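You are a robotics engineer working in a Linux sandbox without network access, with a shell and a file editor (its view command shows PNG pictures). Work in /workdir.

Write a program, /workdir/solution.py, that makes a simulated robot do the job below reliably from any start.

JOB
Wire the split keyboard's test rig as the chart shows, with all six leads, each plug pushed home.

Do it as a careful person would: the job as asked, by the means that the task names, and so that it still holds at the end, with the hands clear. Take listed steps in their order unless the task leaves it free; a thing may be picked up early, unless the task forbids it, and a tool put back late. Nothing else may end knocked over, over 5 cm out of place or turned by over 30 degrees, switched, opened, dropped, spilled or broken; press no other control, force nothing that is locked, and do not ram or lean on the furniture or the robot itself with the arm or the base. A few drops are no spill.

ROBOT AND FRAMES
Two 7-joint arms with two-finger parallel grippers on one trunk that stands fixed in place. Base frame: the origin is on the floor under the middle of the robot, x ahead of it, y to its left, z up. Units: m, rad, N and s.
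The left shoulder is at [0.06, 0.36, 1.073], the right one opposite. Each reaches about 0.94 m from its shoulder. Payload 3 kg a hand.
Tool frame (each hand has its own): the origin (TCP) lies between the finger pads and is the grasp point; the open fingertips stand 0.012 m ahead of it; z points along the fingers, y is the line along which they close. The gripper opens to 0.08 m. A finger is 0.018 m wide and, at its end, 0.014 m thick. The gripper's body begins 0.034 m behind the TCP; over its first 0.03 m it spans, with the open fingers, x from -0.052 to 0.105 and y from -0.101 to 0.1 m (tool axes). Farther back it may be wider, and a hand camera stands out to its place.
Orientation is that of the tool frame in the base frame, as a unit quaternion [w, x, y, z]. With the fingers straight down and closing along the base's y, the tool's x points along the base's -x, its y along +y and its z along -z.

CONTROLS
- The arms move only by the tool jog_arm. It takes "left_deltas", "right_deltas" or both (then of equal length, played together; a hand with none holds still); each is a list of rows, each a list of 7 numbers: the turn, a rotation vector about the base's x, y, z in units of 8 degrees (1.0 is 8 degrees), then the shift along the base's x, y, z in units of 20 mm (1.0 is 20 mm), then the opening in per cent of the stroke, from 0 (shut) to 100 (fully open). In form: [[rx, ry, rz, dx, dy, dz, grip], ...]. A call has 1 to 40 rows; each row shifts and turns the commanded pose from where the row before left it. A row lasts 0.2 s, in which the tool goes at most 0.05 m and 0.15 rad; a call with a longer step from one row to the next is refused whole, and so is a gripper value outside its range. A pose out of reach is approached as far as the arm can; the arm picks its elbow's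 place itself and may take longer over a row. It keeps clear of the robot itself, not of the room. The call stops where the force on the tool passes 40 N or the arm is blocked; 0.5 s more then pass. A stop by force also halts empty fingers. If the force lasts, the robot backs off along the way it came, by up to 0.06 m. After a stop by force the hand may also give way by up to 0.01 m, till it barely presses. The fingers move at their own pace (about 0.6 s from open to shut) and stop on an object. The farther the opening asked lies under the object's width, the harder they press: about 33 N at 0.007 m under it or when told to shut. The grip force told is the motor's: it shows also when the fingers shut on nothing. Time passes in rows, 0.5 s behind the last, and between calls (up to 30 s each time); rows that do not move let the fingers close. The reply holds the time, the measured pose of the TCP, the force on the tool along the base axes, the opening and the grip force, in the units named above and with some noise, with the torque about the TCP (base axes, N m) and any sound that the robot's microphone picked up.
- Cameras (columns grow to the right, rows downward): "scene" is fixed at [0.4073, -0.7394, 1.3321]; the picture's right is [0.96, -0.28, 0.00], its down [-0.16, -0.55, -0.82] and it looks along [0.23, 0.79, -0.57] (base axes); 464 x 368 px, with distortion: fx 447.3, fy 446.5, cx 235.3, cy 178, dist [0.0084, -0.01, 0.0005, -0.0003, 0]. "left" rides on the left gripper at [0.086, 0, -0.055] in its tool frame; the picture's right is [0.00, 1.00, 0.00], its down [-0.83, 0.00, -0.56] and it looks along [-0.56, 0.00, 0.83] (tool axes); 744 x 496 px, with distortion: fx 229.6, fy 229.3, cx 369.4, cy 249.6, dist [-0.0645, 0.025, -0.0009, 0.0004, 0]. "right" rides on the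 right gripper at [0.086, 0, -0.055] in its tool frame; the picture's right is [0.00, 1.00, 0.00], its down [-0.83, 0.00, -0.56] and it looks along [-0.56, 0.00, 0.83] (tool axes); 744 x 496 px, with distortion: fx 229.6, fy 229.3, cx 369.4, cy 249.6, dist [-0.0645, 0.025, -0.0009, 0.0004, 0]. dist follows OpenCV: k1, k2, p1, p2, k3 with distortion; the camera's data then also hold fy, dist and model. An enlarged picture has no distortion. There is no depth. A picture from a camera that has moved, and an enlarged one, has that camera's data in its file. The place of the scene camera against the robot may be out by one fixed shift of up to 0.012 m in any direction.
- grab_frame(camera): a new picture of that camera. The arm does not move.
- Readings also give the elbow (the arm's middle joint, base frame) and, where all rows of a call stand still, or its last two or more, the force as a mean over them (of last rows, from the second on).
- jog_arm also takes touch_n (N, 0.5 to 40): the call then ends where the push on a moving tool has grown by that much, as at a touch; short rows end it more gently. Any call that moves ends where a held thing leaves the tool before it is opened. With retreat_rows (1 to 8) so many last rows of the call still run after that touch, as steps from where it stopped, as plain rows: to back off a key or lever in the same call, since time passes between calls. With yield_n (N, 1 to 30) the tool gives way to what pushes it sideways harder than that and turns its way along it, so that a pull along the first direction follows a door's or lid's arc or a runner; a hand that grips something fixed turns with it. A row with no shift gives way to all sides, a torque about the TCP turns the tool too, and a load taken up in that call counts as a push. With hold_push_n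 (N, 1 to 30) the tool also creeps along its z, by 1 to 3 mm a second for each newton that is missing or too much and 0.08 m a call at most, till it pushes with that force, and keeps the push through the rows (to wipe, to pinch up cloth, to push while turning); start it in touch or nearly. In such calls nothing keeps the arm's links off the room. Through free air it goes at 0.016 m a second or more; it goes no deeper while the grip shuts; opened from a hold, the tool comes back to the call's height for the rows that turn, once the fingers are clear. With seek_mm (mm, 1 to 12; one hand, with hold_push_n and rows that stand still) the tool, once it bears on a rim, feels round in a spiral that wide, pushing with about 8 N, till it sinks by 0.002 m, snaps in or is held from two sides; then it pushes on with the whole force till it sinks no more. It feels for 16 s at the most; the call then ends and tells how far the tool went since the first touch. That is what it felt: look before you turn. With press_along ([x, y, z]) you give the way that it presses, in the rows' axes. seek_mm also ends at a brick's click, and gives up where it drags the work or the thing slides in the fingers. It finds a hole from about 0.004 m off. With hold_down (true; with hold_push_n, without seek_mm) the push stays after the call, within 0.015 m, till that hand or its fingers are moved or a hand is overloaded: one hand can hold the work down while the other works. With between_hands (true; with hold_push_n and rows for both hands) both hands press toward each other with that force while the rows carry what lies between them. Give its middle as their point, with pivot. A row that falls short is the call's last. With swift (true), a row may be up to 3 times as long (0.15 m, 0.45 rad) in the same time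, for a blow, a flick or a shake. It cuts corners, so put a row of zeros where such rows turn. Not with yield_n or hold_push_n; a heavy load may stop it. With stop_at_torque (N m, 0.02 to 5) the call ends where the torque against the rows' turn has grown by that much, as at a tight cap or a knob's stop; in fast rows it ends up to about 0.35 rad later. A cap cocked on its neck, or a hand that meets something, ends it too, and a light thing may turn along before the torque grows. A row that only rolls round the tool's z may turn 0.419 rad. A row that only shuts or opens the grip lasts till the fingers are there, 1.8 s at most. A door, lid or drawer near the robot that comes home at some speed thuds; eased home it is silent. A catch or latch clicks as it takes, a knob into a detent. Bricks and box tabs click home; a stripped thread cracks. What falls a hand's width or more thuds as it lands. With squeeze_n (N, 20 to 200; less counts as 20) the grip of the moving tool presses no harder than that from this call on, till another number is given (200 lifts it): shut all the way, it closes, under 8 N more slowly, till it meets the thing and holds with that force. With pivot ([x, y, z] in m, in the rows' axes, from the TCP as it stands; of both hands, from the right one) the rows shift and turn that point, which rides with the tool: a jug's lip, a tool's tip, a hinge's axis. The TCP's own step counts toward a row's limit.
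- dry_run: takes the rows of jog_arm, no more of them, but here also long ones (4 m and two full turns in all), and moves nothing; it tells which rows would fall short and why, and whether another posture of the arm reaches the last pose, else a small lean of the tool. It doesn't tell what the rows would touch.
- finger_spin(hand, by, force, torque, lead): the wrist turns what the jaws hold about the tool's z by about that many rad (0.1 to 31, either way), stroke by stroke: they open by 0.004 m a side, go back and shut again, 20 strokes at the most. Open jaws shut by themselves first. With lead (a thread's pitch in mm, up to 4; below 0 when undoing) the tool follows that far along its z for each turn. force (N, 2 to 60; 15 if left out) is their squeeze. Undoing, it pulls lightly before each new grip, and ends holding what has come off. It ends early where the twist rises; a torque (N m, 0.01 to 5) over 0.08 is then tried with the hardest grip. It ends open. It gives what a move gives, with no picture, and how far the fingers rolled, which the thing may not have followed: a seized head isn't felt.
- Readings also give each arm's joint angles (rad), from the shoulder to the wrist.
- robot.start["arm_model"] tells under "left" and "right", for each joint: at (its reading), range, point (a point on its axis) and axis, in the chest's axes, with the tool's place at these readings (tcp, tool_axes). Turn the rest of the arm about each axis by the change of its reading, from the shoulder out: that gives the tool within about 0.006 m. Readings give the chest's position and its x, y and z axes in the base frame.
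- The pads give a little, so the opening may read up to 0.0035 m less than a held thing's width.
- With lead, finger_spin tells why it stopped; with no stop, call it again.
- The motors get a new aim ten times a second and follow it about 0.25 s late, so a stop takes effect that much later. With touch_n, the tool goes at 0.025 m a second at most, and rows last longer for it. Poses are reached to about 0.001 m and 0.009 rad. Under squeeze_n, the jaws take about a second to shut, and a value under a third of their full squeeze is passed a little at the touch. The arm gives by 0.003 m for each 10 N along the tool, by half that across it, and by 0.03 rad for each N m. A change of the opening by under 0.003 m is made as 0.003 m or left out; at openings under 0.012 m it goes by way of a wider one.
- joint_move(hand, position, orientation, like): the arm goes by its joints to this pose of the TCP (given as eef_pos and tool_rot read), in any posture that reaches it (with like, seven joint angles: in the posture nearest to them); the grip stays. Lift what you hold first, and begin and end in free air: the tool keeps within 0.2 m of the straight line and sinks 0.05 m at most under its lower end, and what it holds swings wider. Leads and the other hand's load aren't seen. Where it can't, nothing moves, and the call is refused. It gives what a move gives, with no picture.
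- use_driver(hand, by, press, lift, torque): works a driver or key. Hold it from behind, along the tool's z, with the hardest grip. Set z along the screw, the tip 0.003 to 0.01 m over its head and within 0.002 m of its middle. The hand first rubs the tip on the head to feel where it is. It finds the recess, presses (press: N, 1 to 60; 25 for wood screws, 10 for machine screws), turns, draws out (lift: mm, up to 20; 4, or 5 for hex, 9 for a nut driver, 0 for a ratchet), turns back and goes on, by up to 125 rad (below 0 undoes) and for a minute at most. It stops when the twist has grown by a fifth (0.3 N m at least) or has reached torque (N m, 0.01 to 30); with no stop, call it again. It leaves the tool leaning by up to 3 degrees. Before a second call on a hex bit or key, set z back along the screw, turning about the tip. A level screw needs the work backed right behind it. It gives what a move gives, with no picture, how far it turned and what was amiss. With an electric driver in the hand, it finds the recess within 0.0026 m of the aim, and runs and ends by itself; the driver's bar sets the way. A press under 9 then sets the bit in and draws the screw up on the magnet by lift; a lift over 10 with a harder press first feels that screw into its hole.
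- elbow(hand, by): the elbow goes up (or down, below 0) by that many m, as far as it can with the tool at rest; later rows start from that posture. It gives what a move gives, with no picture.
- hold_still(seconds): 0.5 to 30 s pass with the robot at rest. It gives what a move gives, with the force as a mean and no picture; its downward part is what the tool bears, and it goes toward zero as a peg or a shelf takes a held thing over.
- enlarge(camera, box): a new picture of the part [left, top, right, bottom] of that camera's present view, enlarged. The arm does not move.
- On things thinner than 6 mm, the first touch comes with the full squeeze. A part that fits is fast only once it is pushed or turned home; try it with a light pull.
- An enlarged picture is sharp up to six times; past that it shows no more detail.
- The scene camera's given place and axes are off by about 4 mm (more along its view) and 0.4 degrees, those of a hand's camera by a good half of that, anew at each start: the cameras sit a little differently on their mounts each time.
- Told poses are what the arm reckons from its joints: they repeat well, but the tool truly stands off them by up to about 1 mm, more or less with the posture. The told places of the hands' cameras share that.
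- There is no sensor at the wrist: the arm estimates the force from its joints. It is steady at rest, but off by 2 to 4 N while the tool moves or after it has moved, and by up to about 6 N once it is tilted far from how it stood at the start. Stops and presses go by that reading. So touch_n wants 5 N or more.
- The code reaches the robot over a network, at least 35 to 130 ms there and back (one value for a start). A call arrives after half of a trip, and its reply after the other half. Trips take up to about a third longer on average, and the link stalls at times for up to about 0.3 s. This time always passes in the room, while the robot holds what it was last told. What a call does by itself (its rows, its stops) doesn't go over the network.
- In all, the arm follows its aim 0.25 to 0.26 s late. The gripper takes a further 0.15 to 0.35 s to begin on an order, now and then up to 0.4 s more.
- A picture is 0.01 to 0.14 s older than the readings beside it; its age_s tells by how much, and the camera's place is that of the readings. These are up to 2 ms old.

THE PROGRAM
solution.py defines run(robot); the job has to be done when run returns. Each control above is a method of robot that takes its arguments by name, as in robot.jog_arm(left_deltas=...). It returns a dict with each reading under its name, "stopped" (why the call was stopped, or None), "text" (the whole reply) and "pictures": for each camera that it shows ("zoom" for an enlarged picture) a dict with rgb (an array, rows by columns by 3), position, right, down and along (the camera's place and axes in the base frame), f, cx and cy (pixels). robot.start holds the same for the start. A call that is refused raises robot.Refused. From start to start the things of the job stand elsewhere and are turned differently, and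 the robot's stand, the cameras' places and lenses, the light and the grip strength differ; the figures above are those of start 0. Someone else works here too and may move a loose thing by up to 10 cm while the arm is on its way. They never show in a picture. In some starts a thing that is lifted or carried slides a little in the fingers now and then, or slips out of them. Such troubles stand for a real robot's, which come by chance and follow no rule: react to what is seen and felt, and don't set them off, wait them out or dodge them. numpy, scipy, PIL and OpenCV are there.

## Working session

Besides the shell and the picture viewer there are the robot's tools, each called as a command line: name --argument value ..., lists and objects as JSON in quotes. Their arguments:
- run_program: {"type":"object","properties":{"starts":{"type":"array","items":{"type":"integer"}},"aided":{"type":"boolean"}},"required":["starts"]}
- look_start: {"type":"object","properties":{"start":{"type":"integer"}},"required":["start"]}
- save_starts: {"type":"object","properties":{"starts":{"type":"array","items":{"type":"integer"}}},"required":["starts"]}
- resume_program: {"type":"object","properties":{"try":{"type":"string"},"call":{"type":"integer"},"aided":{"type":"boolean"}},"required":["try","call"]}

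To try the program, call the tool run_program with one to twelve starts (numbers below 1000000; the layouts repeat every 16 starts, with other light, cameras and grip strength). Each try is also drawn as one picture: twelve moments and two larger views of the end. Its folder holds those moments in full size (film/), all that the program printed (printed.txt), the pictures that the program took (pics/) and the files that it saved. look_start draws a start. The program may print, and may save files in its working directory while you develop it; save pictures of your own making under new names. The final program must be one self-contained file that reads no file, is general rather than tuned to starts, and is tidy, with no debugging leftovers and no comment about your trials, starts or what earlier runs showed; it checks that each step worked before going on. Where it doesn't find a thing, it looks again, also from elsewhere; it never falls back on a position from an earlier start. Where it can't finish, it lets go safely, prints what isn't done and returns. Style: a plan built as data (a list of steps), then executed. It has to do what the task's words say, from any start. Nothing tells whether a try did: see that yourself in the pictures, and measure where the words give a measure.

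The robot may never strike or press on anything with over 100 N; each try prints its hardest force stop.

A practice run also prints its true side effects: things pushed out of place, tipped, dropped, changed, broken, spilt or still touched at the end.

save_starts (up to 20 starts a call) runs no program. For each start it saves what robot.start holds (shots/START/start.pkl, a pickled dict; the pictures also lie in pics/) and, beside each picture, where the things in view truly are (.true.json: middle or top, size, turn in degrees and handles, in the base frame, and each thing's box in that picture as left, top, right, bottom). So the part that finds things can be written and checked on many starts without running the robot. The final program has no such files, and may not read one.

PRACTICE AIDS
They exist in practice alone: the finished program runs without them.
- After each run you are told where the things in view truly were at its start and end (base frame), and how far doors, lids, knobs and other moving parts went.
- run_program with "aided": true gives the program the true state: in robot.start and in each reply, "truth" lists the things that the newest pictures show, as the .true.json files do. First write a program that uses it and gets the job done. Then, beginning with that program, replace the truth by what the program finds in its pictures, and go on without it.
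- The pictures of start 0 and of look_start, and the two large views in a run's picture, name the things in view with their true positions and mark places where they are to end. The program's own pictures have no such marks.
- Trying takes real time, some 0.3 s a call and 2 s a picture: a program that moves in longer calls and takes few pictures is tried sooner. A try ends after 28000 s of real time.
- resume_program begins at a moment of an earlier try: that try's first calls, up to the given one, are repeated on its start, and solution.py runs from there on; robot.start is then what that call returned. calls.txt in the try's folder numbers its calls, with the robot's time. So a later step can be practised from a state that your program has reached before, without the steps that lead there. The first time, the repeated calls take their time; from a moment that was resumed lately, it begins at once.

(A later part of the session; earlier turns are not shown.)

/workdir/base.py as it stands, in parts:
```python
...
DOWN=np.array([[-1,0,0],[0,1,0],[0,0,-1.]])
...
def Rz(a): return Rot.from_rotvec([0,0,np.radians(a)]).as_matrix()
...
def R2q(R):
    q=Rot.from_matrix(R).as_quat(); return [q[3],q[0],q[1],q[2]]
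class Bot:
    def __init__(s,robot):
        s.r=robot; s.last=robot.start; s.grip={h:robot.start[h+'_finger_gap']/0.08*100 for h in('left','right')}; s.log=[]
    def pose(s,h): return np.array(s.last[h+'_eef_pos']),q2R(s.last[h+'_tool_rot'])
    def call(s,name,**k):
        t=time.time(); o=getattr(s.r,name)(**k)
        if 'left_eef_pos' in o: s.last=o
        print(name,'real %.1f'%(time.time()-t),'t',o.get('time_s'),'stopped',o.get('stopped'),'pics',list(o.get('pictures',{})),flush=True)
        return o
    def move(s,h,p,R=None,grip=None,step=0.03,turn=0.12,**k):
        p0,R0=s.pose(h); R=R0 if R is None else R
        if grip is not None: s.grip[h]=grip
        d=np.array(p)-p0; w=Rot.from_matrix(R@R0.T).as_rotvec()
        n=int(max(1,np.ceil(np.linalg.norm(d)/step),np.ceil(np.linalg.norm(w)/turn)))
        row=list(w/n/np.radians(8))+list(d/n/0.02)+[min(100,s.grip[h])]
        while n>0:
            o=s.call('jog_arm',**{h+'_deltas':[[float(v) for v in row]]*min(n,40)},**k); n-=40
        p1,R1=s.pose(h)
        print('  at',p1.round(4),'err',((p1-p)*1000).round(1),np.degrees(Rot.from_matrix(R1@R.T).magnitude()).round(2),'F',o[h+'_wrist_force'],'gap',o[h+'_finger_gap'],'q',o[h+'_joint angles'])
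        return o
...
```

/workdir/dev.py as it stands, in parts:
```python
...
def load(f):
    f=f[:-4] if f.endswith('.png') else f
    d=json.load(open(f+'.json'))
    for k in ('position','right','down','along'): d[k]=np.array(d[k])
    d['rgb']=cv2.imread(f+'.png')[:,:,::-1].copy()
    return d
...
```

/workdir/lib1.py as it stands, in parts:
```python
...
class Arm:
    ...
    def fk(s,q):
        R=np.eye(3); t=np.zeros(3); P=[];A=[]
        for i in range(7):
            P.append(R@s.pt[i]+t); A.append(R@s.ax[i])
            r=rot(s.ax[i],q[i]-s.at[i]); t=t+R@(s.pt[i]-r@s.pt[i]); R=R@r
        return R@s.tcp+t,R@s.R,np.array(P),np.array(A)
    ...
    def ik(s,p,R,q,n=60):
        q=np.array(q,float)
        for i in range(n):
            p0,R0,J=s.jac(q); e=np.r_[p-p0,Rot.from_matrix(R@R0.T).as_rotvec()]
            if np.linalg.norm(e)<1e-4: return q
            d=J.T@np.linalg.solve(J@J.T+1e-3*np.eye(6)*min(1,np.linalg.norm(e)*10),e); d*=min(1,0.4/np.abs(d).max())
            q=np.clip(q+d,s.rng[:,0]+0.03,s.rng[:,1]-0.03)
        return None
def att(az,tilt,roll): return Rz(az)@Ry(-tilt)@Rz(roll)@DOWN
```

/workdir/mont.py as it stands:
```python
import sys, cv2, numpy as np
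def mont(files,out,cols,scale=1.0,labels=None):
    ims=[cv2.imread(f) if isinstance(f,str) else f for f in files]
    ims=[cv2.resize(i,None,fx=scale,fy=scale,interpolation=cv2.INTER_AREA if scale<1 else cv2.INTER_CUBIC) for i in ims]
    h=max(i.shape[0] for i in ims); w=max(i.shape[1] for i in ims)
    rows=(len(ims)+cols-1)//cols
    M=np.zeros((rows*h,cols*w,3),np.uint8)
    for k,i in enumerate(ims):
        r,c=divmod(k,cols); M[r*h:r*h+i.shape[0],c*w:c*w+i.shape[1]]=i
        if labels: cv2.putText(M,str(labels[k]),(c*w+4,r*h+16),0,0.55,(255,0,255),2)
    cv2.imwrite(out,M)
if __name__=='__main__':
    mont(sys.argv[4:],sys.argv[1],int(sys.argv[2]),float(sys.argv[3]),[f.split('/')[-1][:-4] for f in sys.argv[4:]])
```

View /workdir/runs/005_start0/film.png

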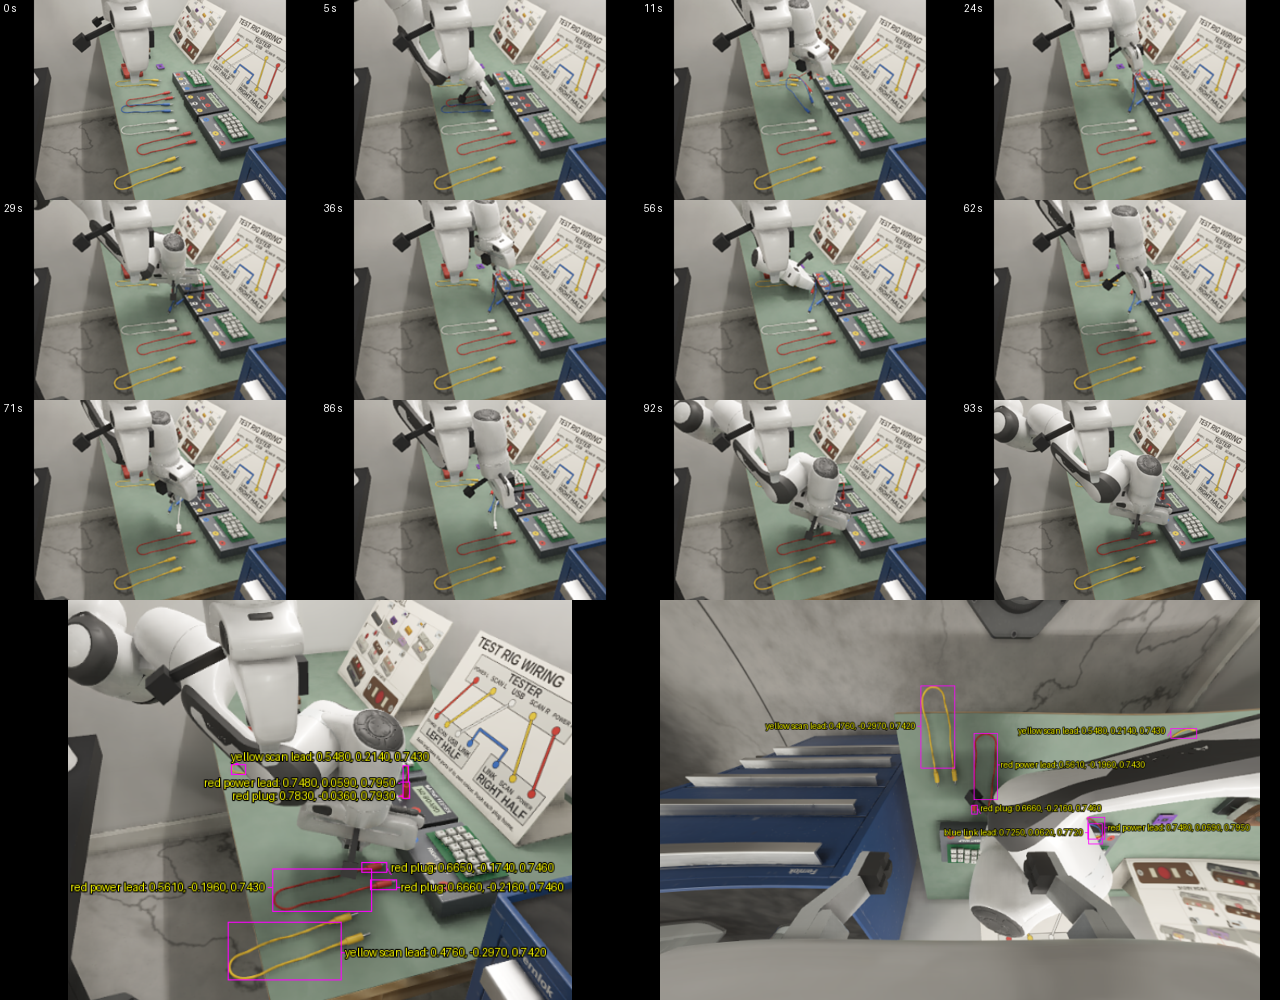

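```bash
cd /workdir; python3 mont.py view/a.png 3 0.75 runs/005_start0/pics/0{10,15,20}_zoom.png runs/005_start0/pics/024_left.png runs/005_start0/pics/0{42,53,58,63}_zoom.png runs/005_start0/pics/067_left.png  runs/005_start32/pics/0{15,20,63}_zoom.png
```

```text
[ WARN:0@0.100] global loadsave.cpp:275 findDecoder imread_('runs/005_start32/pics/063_zoom.png'): can't open/read file: check file path/integrity
Traceback (most recent call last):
  File "/workdir/mont.py", line 13, in <module>
    mont(sys.argv[4:],sys.argv[1],int(sys.argv[2]),float(sys.argv[3]),[f.split('/')[-1][:-4] for f in sys.argv[4:]])
    ~~~~^^^^^^^^^^^^^^^^^^^^^^^^^^^^^^^^^^^^^^^^^^^^^^^^^^^^^^^^^^^^^^^^^^^^^^^^^^^^^^^^^^^^^^^^^^^^^^^^^^^^^^^^^^^^
  File "/workdir/mont.py", line 4, in mont
    ims=[cv2.resize(i,None,fx=scale,fy=scale,interpolation=cv2.INTER_AREA if scale<1 else cv2.INTER_CUBIC) for i in ims]
         ~~~~~~~~~~^^^^^^^^^^^^^^^^^^^^^^^^^^^^^^^^^^^^^^^^^^^^^^^^^^^^^^^^^^^^^^^^^^^^^^^^^^^^^^^^^^^^^^^
cv2.error: OpenCV(4.12.0) /io/opencv/modules/imgproc/src/resize.cpp:4208: error: (-215:Assertion failed) !ssize.empty() in function 'resize'
```

View /workdir/view/a.png

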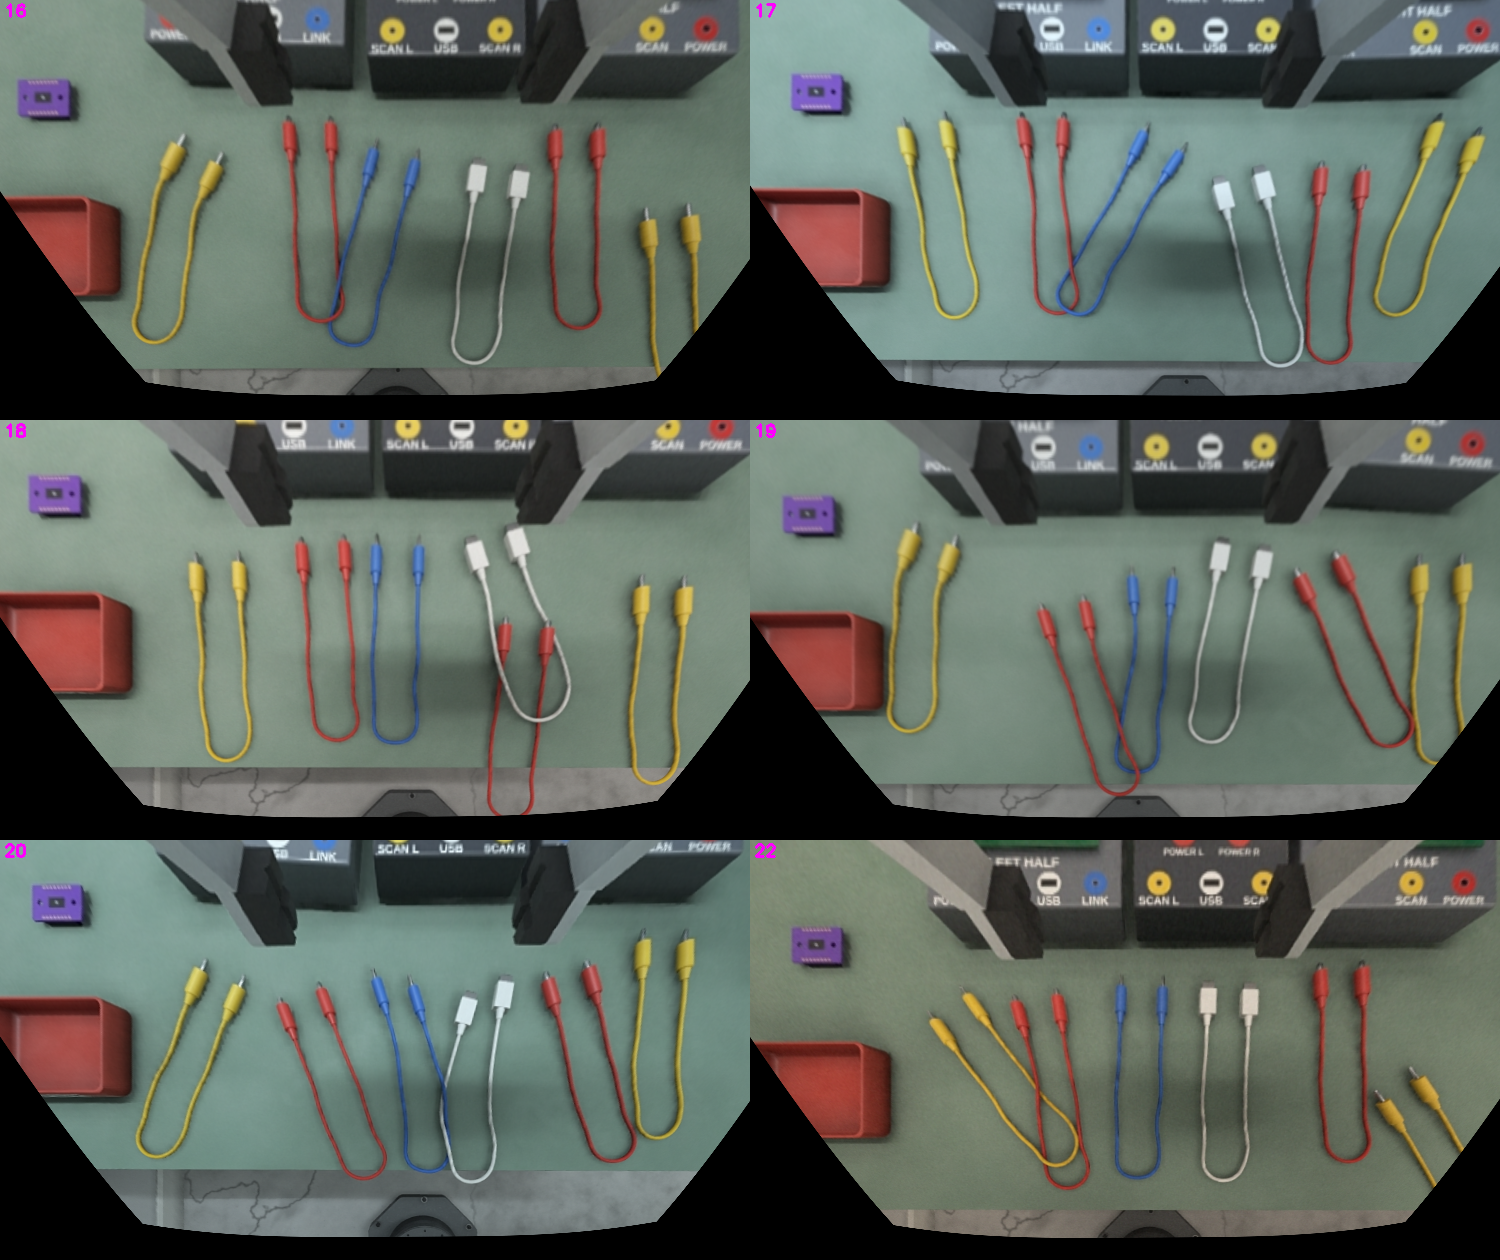

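```bash
cd /workdir; python3 mont.py view/a.png 3 0.7 runs/005_start0/pics/0{10,15,20}_zoom.png runs/005_start0/pics/024_left.png runs/005_start0/pics/0{42,53,58,63}_zoom.png runs/005_start0/pics/067_left.png
```

```text
(no output)
```

View /workdir/view/a.png

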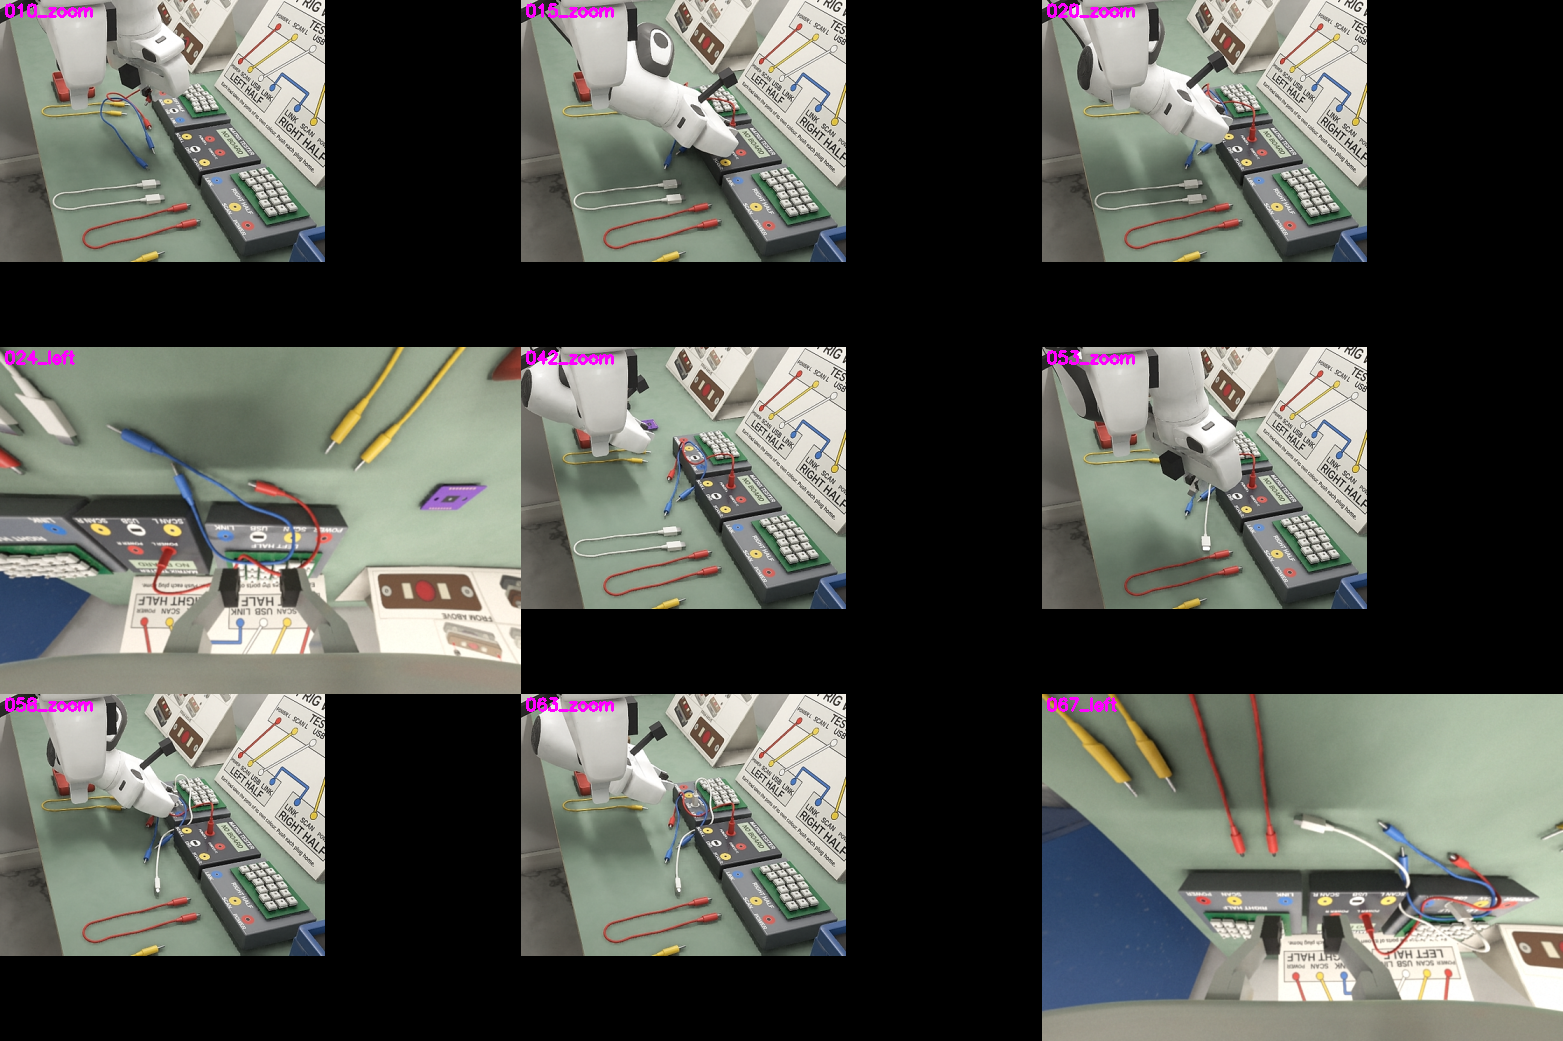

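```bash
cd /workdir; sed -i "s/^        print(name,'real/        if s.verbose: print(name,'real/; s/^        print('  at'/        if s.verbose: print('  at'/; s/^class Bot:/class Bot:\n    verbose=False/" lib0.py; cat lib0.py lib1.py > base.py
cat > exp.py <<'E'
import os
def run(robot):
    b=Bot(robot); arms={h:Arm(robot.start,h) for h in ('left','right')}
    print(os.getcwd())
    def look(): return b.call('enlarge',camera='scene',box=[60,0,420,300])
    def jm(h,q):
        p,R=arms[h].fk(q)[:2]
        b.call('joint_move',hand=h,position=[float(v) for v in p],orientation=[float(v) for v in R2q(R)],like=[float(v) for v in q])
    h='left'; arm=arms[h]; sg=1
    b.move('right',[0.35,-0.45,1.15],DOWN)
    tr=robot.start['truth']; tr=tr['things'] if isinstance(tr,dict) else tr
    t=max((t for t in tr if t['name']=='red plug'),key=lambda t:t['centre'][1])
    az=t['yaw']+90; az=(az+90)%180-90; d=Rz(az)@[1,0,0]
    G=np.array(t['centre'][:2]+[0])+d*(0.023-0.009-0.017)
    q=arm.ik(G+[0,0,0.85],att(az,20,0),[.3,.6,0,1.9,-.3,.5,.6]); jm(h,q)
    b.move(h,G+[0,0,0.78],att(az,20,0),grip=34)
    b.move(h,G+[0,0,0.7535])
    o=b.call('jog_arm',**{h+'_deltas':[[0,0,0,0,0,0,0]]}); b.grip[h]=0; print(o[h+'_finger_gap'],o[h+'_eef_pos'])
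    P=G-d*0.06
    b.move(h,P+[0,0,0.90],att(az,20,0),step=0.02); look()
    b.move(h,P+[0,0,1.0],att(az,40,0),step=0.02); look()
    b.move(h,P+[0,0,1.1],att(az,60,0),step=0.02); look()
    b.move(h,P+[0,0,1.17],att(az,60,0),step=0.02); look()
    b.move(h,P+[0,0,1.17],att(0,10,0),step=0.02); look()
    q=np.array(b.last[h+'_joint angles'])
    for rr in (0,60,120,170): q=arm.ik(P+[0,0,1.17],att(15*sg,12,-rr*sg),q)
    jm(h,q); look()
    q1=arm.ik(P+[0,0,1.12],att(0,68,-180),[.3,.79,0,1.72,-2.58,.46,-.35]); print(q,q1); jm(h,q1); look()
    b.move(h,P+[0.04,0,0.98],step=0.02); look()
    b.move(h,[G[0]+0.10,G[1]-0.05,0.85],step=0.02); look()
E
cat base.py exp.py > solution.py
```

```text
(no output)
```

run_program --starts '[0,1,13,6]' --aided true

```text
start 0: the program ran to its end; ended at 29 s after 23 calls; force stops 0; side effects: rig power lead a is still touched; picture: runs/007_start0/film.png
truly, at the start (base frame, m): yellow scan lead middle [0.548, 0.215, 0.743]; yellow plug middle [0.659, 0.203, 0.745], turned -116.0 degrees; yellow plug middle [0.64, 0.165, 0.745], turned -116.0 degrees; red power lead middle [0.57, 0.063, 0.744]; red plug middle [0.675, 0.088, 0.746], turned -87.0 degrees; red plug middle [0.674, 0.047, 0.746], turned -89.0 degrees; blue link lead middle [0.543, 0.015, 0.743]; blue plug middle [0.652, 0.008, 0.745], turned -105.0 degrees; blue plug middle [0.641, -0.033, 0.745], turned -105.0 degrees; white usb lead middle [0.527, -0.102, 0.742]; white plug middle [0.633, -0.096, 0.744], turned -98.0 degrees; white plug middle [0.627, -0.138, 0.744], turned -98.0 degrees; red power lead middle [0.561, -0.196, 0.743]; red plug middle [0.665, -0.174, 0.746], turned -89.0 degrees; red plug middle [0.666, -0.216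, 0.746], turned -89.0 degrees; yellow scan lead middle [0.476, -0.297, 0.742]
truly, at the end (base frame, m): yellow scan lead middle [0.548, 0.215, 0.743]; yellow plug middle [0.659, 0.203, 0.745], turned -116.0 degrees; yellow plug middle [0.64, 0.165, 0.745], turned -116.0 degrees; red power lead middle [0.805, 0.04, 0.818]; red plug middle [0.781, 0.038, 0.848], turned 80.0 degrees; red plug middle [0.68, 0.067, 0.753], turned -17.0 degrees; blue link lead middle [0.565, 0.062, 0.743]; blue plug middle [0.673, 0.053, 0.746], turned -117.0 degrees; blue plug middle [0.642, -0.032, 0.745], turned -126.0 degrees; white usb lead middle [0.527, -0.102, 0.742]; white plug middle [0.633, -0.096, 0.744], turned -98.0 degrees; white plug middle [0.627, -0.138, 0.744], turned -98.0 degrees; red power lead middle [0.561, -0.196, 0.743]; red plug middle [0.665, -0.174, 0.746], turned -89.0 degrees; red plug middle [0.666, -0.216, 0.746], turned -89.0 degrees; yellow scan lead middle [0.476, -0.297, 0.742]
/workdir/runs/007_start0
0.0109 [0.6729, 0.0879, 0.7545]
[ 0.89070488  0.08273719 -0.40478973  1.76254673 -0.1203873   1.15176093
 -2.17490279] [ 0.53802439 -0.05183672 -0.04717873  2.22742079 -1.9165126   0.48413656
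 -0.98912782]

start 1: the program ran to its end; ended at 33 s after 23 calls; force stops 1, the hardest at 40 N; side effects: rig power lead a is still touched; picture: runs/007_start1/film.png
truly, at the start (base frame, m): yellow scan lead middle [0.616, 0.353, 0.743]; yellow plug middle [0.718, 0.391, 0.745], turned -81.0 degrees; yellow plug middle [0.724, 0.349, 0.745], turned -81.0 degrees; red power lead middle [0.62, 0.246, 0.744]; red plug middle [0.725, 0.272, 0.746], turned -83.0 degrees; red plug middle [0.725, 0.233, 0.746], turned -93.0 degrees; blue link lead middle [0.614, 0.191, 0.744]; blue plug middle [0.717, 0.157, 0.745], turned -116.0 degrees; blue plug middle [0.697, 0.122, 0.745], turned -124.0 degrees; white usb lead middle [0.567, 0.025, 0.742]; white plug middle [0.663, 0.071, 0.744], turned -75.0 degrees; white plug middle [0.674, 0.031, 0.744], turned -75.0 degrees; red power lead middle [0.571, -0.04, 0.743]; red plug middle [0.677, -0.025, 0.746], turned -94.0 degrees; red plug middle [0.674, -0.067, 0.746], turned -94.0 degrees; yellow scan lead middle [0.618, -0.124, 0.743]
truly, at the end (base frame, m): yellow scan lead middle [0.616, 0.353, 0.743]; yellow plug middle [0.718, 0.391, 0.745], turned -81.0 degrees; yellow plug middle [0.724, 0.349, 0.745], turned -81.0 degrees; red power lead middle [0.85, 0.26, 0.818]; red plug middle [0.83, 0.221, 0.845], turned 101.0 degrees; red plug middle [0.729, 0.253, 0.754], turned 85.0 degrees; blue link lead middle [0.638, 0.223, 0.743]; blue plug middle [0.716, 0.161, 0.746], turned -145.0 degrees; blue plug middle [0.7, 0.126, 0.746], turned -144.0 degrees; white usb lead middle [0.567, 0.025, 0.742]; white plug middle [0.663, 0.071, 0.744], turned -75.0 degrees; white plug middle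 [0.674, 0.031, 0.744], turned -75.0 degrees; red power lead middle [0.571, -0.04, 0.743]; red plug middle [0.677, -0.025, 0.746], turned -94.0 degrees; red plug middle [0.674, -0.067, 0.746], turned -94.0 degrees; yellow scan lead middle [0.618, -0.124, 0.743]
/workdir/runs/007_start1
0.0108 [0.7207, 0.2725, 0.7542]
[ 0.92757192  0.0452362  -0.76067186  1.82573177 -0.06309168  1.09349122
 -2.51121258] [ 0.22740866 -0.04260298 -0.11537647  2.15053222 -2.52894667  0.1847452
 -0.56705558]

start 13: the program ran to its end; ended at 32 s after 23 calls; force stops 0; side effects: rig power lead a is still touched; picture: runs/007_start13/film.png
truly, at the start (base frame, m): yellow scan lead middle [0.573, 0.159, 0.743]; yellow plug middle [0.67, 0.208, 0.745], turned -74.0 degrees; yellow plug middle [0.682, 0.168, 0.745], turned -74.0 degrees; red power lead middle [0.586, 0.052, 0.744]; red plug middle [0.673, 0.112, 0.746], turned -65.0 degrees; red plug middle [0.693, 0.072, 0.746], turned -69.0 degrees; blue link lead middle [0.609, 0.041, 0.744]; blue plug middle [0.716, 0.018, 0.745], turned -118.0 degrees; blue plug middle [0.696, -0.022, 0.745], turned -107.0 degrees; white usb lead middle [0.592, -0.116, 0.742]; white plug middle [0.697, -0.097, 0.744], turned -92.0 degrees; white plug middle [0.695, -0.139, 0.744], turned -92.0 degrees; red power lead middle [0.576, -0.172, 0.743]; red plug middle [0.682, -0.177, 0.746], turned -104.0 degrees; red plug middle [0.672, -0.217, 0.746], turned -104.0 degrees; yellow scan lead middle [0.577, -0.301, 0.743]
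truly, at the end (base frame, m): yellow scan lead middle [0.573, 0.159, 0.743]; yellow plug middle [0.67, 0.208, 0.745], turned -74.0 degrees; yellow plug middle [0.682, 0.168, 0.745], turned -74.0 degrees; red power lead middle [0.812, 0.065, 0.817]; red plug middle [0.779, 0.06, 0.847], turned 80.0 degrees; red plug middle [0.692, 0.065, 0.75], turned 87.0 degrees; blue link lead middle [0.609, 0.053, 0.744]; blue plug middle [0.709, 0.037, 0.746], turned 86.0 degrees; blue plug middle [0.703, -0.005, 0.746], turned 56.0 degrees; white usb lead middle [0.592, -0.116, 0.742]; white plug middle [0.697, -0.097, 0.744], turned -92.0 degrees; white plug middle [0.695, -0.139, 0.744], turned -92.0 degrees; red power lead middle [0.576, -0.172, 0.743]; red plug middle [0.682, -0.177, 0.746], turned -104.0 degrees; red plug middle [0.672, -0.217, 0.746], turned -104.0 degrees; yellow scan lead middle [0.577, -0.301, 0.743]
/workdir/runs/007_start13
0.0109 [0.6702, 0.1109, 0.7546]
[ 0.86519669  0.09225599 -0.384279    1.75045826 -0.11733463  1.15377609
 -2.18073414] [ 0.53691586 -0.04309403 -0.0515937   2.21686153 -1.91918965  0.47937418
 -0.98947959]

start 6: the program ran to its end; ended at 30 s after 23 calls; force stops 1, the hardest at 40 N; side effects: rig power lead a is still touched; picture: runs/007_start6/film.png
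truly, at the start (base frame, m): yellow scan lead middle [0.557, 0.123, 0.743]; yellow plug middle [0.63, 0.204, 0.745], turned -54.0 degrees; yellow plug middle [0.655, 0.171, 0.745], turned -54.0 degrees; red power lead middle [0.544, 0.087, 0.743]; red plug middle [0.644, 0.124, 0.746], turned -74.0 degrees; red plug middle [0.65, 0.085, 0.746], turned -81.0 degrees; blue link lead middle [0.555, 0.005, 0.743]; blue plug middle [0.663, 0.022, 0.745], turned -92.0 degrees; blue plug middle [0.661, -0.019, 0.745], turned -92.0 degrees; white usb lead middle [0.553, -0.084, 0.742]; white plug middle [0.658, -0.066, 0.744], turned -92.0 degrees; white plug middle [0.657, -0.108, 0.744], turned -92.0 degrees; red power lead middle [0.572, -0.206, 0.743]; red plug middle [0.675, -0.18, 0.746], turned -87.0 degrees; red plug middle [0.678, -0.221, 0.746], turned -87.0 degrees; yellow scan lead middle [0.472, -0.326, 0.742]
truly, at the end (base frame, m): yellow scan lead middle [0.572, 0.11, 0.743]; yellow plug middle [0.631, 0.205, 0.746], turned -43.0 degrees; yellow plug middle [0.658, 0.172, 0.746], turned -43.0 degrees; red power lead middle [0.78, 0.093, 0.819]; red plug middle [0.749, 0.073, 0.846], turned 84.0 degrees; red plug middle [0.661, 0.086, 0.751], turned 87.0 degrees; blue link lead middle [0.555, 0.005, 0.743]; blue plug middle [0.663, 0.022, 0.745], turned -92.0 degrees; blue plug middle [0.661, -0.019, 0.745], turned -92.0 degrees; white usb lead middle [0.553, -0.084, 0.742]; white plug middle [0.658, -0.066, 0.744], turned -92.0 degrees; white plug middle [0.657, -0.108, 0.744], turned -92.0 degrees; red power lead middle [0.572, -0.206, 0.743]; red plug middle [0.675, -0.18, 0.746], turned -87.0 degrees; red plug middle [0.678, -0.221, 0.746],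 turned -87.0 degrees; yellow scan lead middle [0.472, -0.326, 0.742]
/workdir/runs/007_start6
0.0104 [0.6412, 0.1236, 0.7549]
[ 1.07884144 -0.0424992  -0.57700084  1.89836676 -0.18480101  1.13260022
 -2.13837231] [ 0.50524942 -0.15478723 -0.02646892  2.33958591 -1.94681038  0.47938254
 -0.96402409]
```

```bash
cd /workdir; python3 mont.py view/a.png 5 0.85 runs/007_start0/pics/*zoom.png runs/007_start0/pics/000_scene.png runs/007_start13/pics/*zoom.png; python3 -c "
import cv2;print(cv2.imread('/workdir/view/a.png').shape)"
```

```text
(1272, 1970, 3)
```

View /workdir/view/a.png

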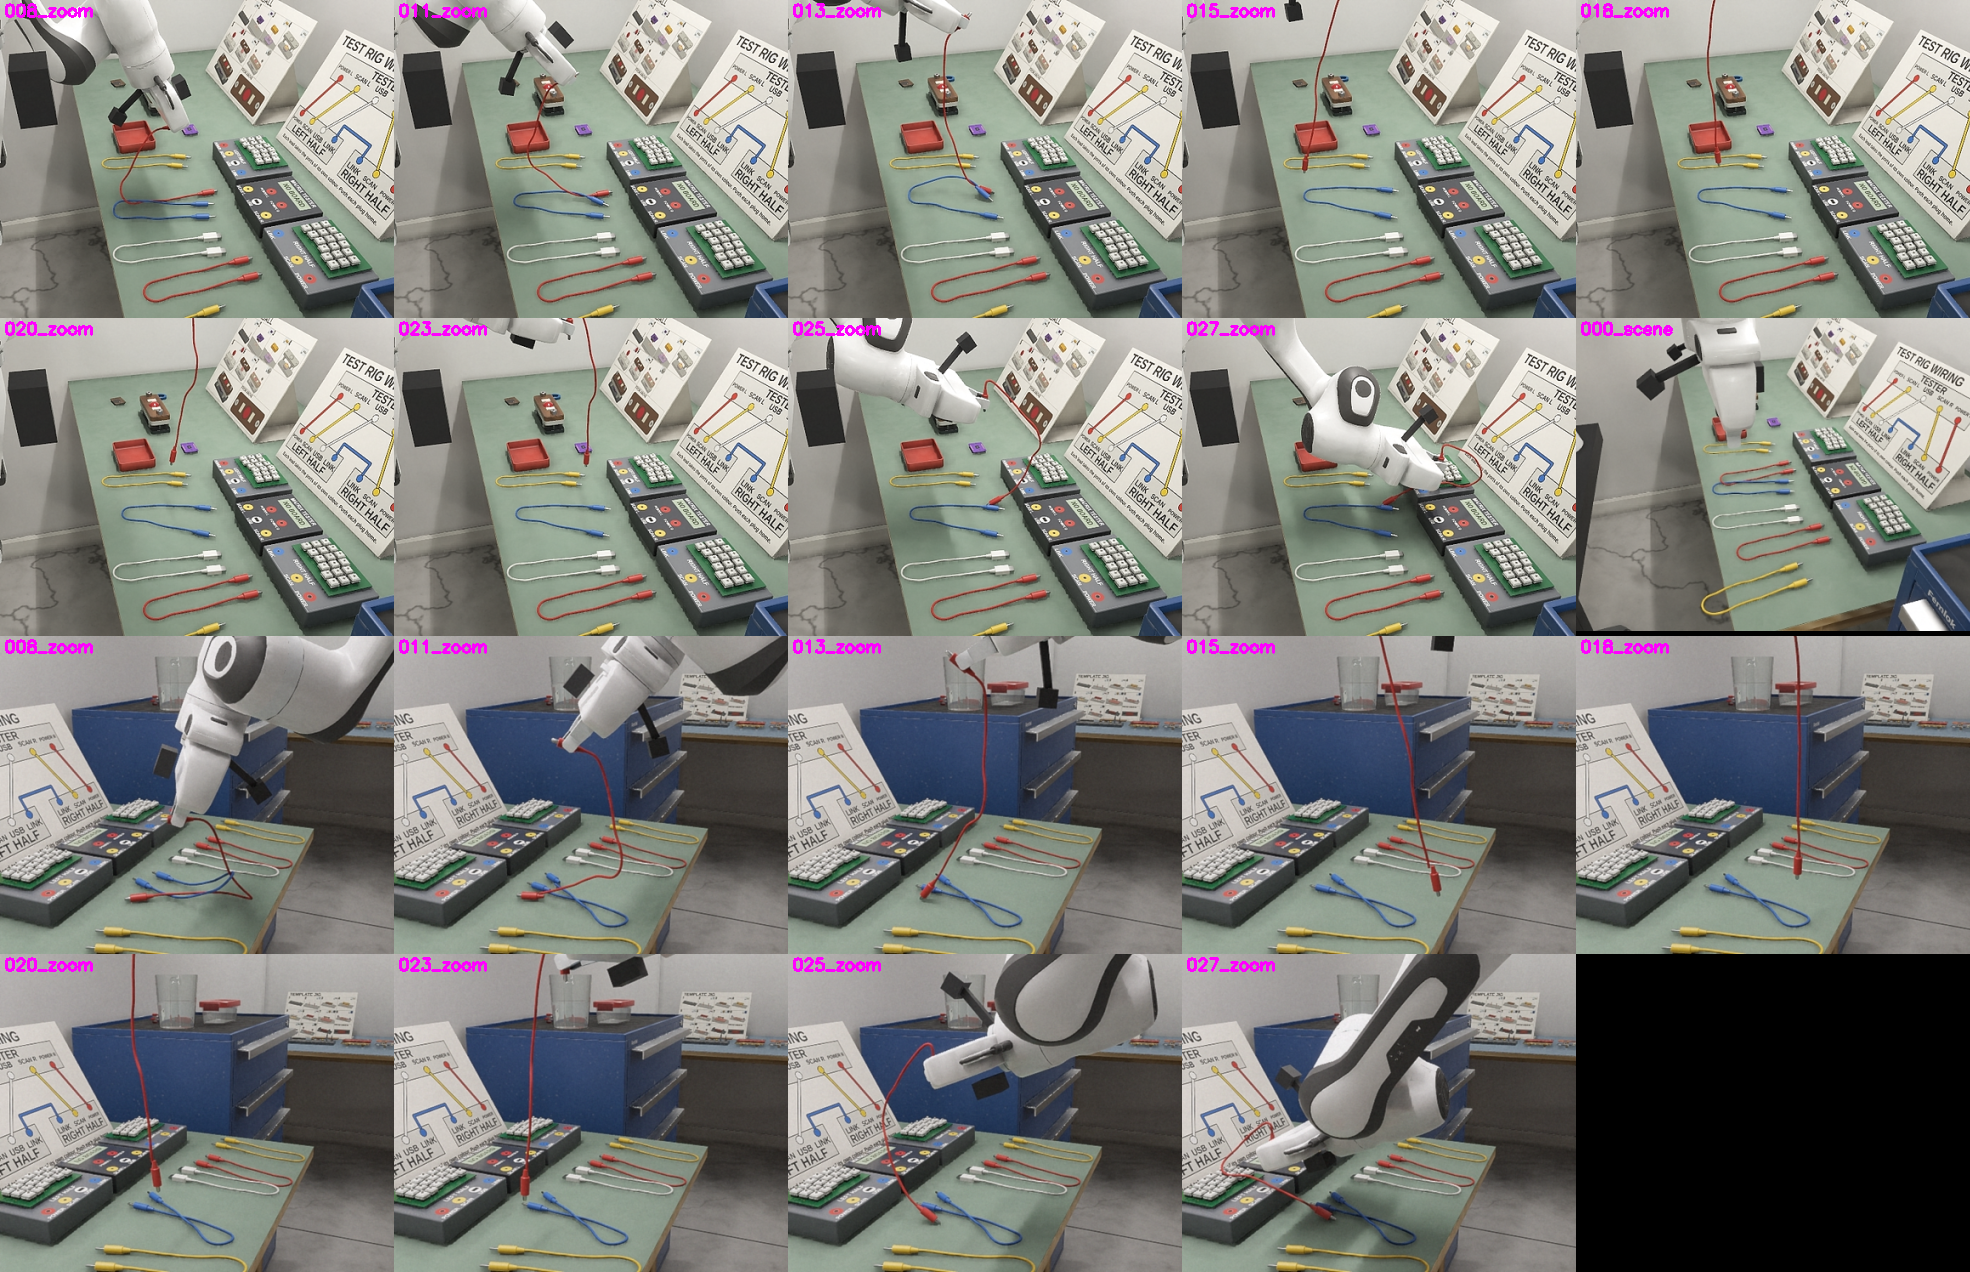

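```bash
cd /workdir; grep -i -n "force\|stop" runs/007_start1/calls.txt | head; head -8 runs/007_start1/calls.txt | cut -c1-200; python3 -c "
import pickle,numpy as np
np.set_printoptions(precision=3,suppress=True,linewidth=150)
for s in range(16):
    S=pickle.load(open(f'shots/{s}/start.pkl','rb'))
    print(s,np.array(S['pictures']['scene']['position']),np.array(S['left_eef_pos']),np.array(S['right_eef_pos']))
print(np.array(S['arm_model']['left']['range']).T); print(np.array(S['arm_model']['right']['range']).T)
print(S.keys()); print({k:(v if k!='rgb' else v.shape) for k,v in S['pictures']['left'].items()})
"; python3 mont.py view/a.png 2 1.2 runs/006_start16/pics/0{20,27}_right.png runs/007_start13/pics/015_zoom.png runs/006_start16/pics/032_right.png
```

```text
1 3.2 s jog_arm
2 5.5 s joint_move
3 6.8 s jog_arm
4 7.9 s jog_arm
5 9.1 s jog_arm
6 11.3 s jog_arm
7 11.4 s enlarge
8 13.2 s jog_arm
0 [ 0.407 -0.739  1.332] [0.522 0.136 0.993] [ 0.477 -0.258  1.077]
1 [0.258 0.797 1.102] [0.473 0.234 1.017] [ 0.639 -0.22   1.097]
2 [ 0.563 -0.478  1.577] [0.545 0.236 1.046] [ 0.536 -0.259  1.027]
3 [ 0.587 -0.824  1.319] [0.532 0.14  1.085] [ 0.589 -0.308  1.026]
4 [0.284 0.786 1.121] [0.522 0.324 1.026] [ 0.631 -0.184  0.993]
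5 [ 0.62  -0.717  1.432] [0.629 0.198 1.011] [ 0.479 -0.21   1.041]
6 [0.263 0.656 1.092] [0.576 0.188 1.027] [ 0.569 -0.354  1.015]
7 [0.144 0.574 1.105] [0.551 0.098 1.093] [ 0.531 -0.355  1.006]
8 [0.155 0.613 1.045] [0.57  0.186 0.996] [ 0.463 -0.288  1.009]
9 [0.401 0.787 1.316] [0.497 0.271 1.059] [ 0.556 -0.154  1.07 ]
10 [0.468 0.738 1.345] [0.476 0.276 1.085] [ 0.562 -0.213  1.1  ]
11 [0.153 0.614 1.153] [0.603 0.158 1.079] [ 0.611 -0.274  1.085]
12 [0.417 0.58  1.343] [0.525 0.163 1.06 ] [ 0.489 -0.332  1.093]
13 [0.355 0.67  1.11 ] [0.622 0.246 1.059] [ 0.531 -0.281  1.047]
14 [ 0.344 -0.66   1.353] [0.663 0.196 1.033] [ 0.508 -0.238  1.059]
15 [0.217 0.644 1.12 ] [0.604 0.224 1.011] [ 0.585 -0.374  1.062]
[[-2.862 -1.728 -2.862  0.105 -2.862 -0.576 -3.648]
 [ 2.862  1.728  2.862  3.037  2.862  3.124  2.077]]
[[-2.862 -1.728 -2.862  0.105 -2.862 -0.576 -3.648]
 [ 2.862  1.728  2.862  3.037  2.862  3.124  2.077]]
dict_keys(['stopped', 'text', 'time_s', 'left_eef_pos', 'left_tool_rot', 'left_wrist_force', 'left_ft_torque', 'left_finger_gap', 'left_grasp_force', 'left_joint angles', 'left_elbow', 'right_eef_pos', 'right_tool_rot', 'right_wrist_force', 'right_ft_torque', 'right_finger_gap', 'right_grasp_force', 'right_joint angles', 'right_elbow', 'chest position', 'chest axes', 'pictures', 'arm_model'])
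{'position': array([0.518, 0.224, 1.065]), 'right': array([-0.003,  1.   , -0.   ]), 'down': array([0.827, 0.003, 0.563]), 'along': array([ 0.563,  0.001, -0.827]), 'f': 229.6, 'cx': 369.4, 'cy': 249.6, 'fy': 229.3, 'dist': array([-0.065,  0.025, -0.001,  0.   ,  0.   ]), 'model': 'radial', 'age_s': 0.036, 'rgb': (496, 744, 3)}
```

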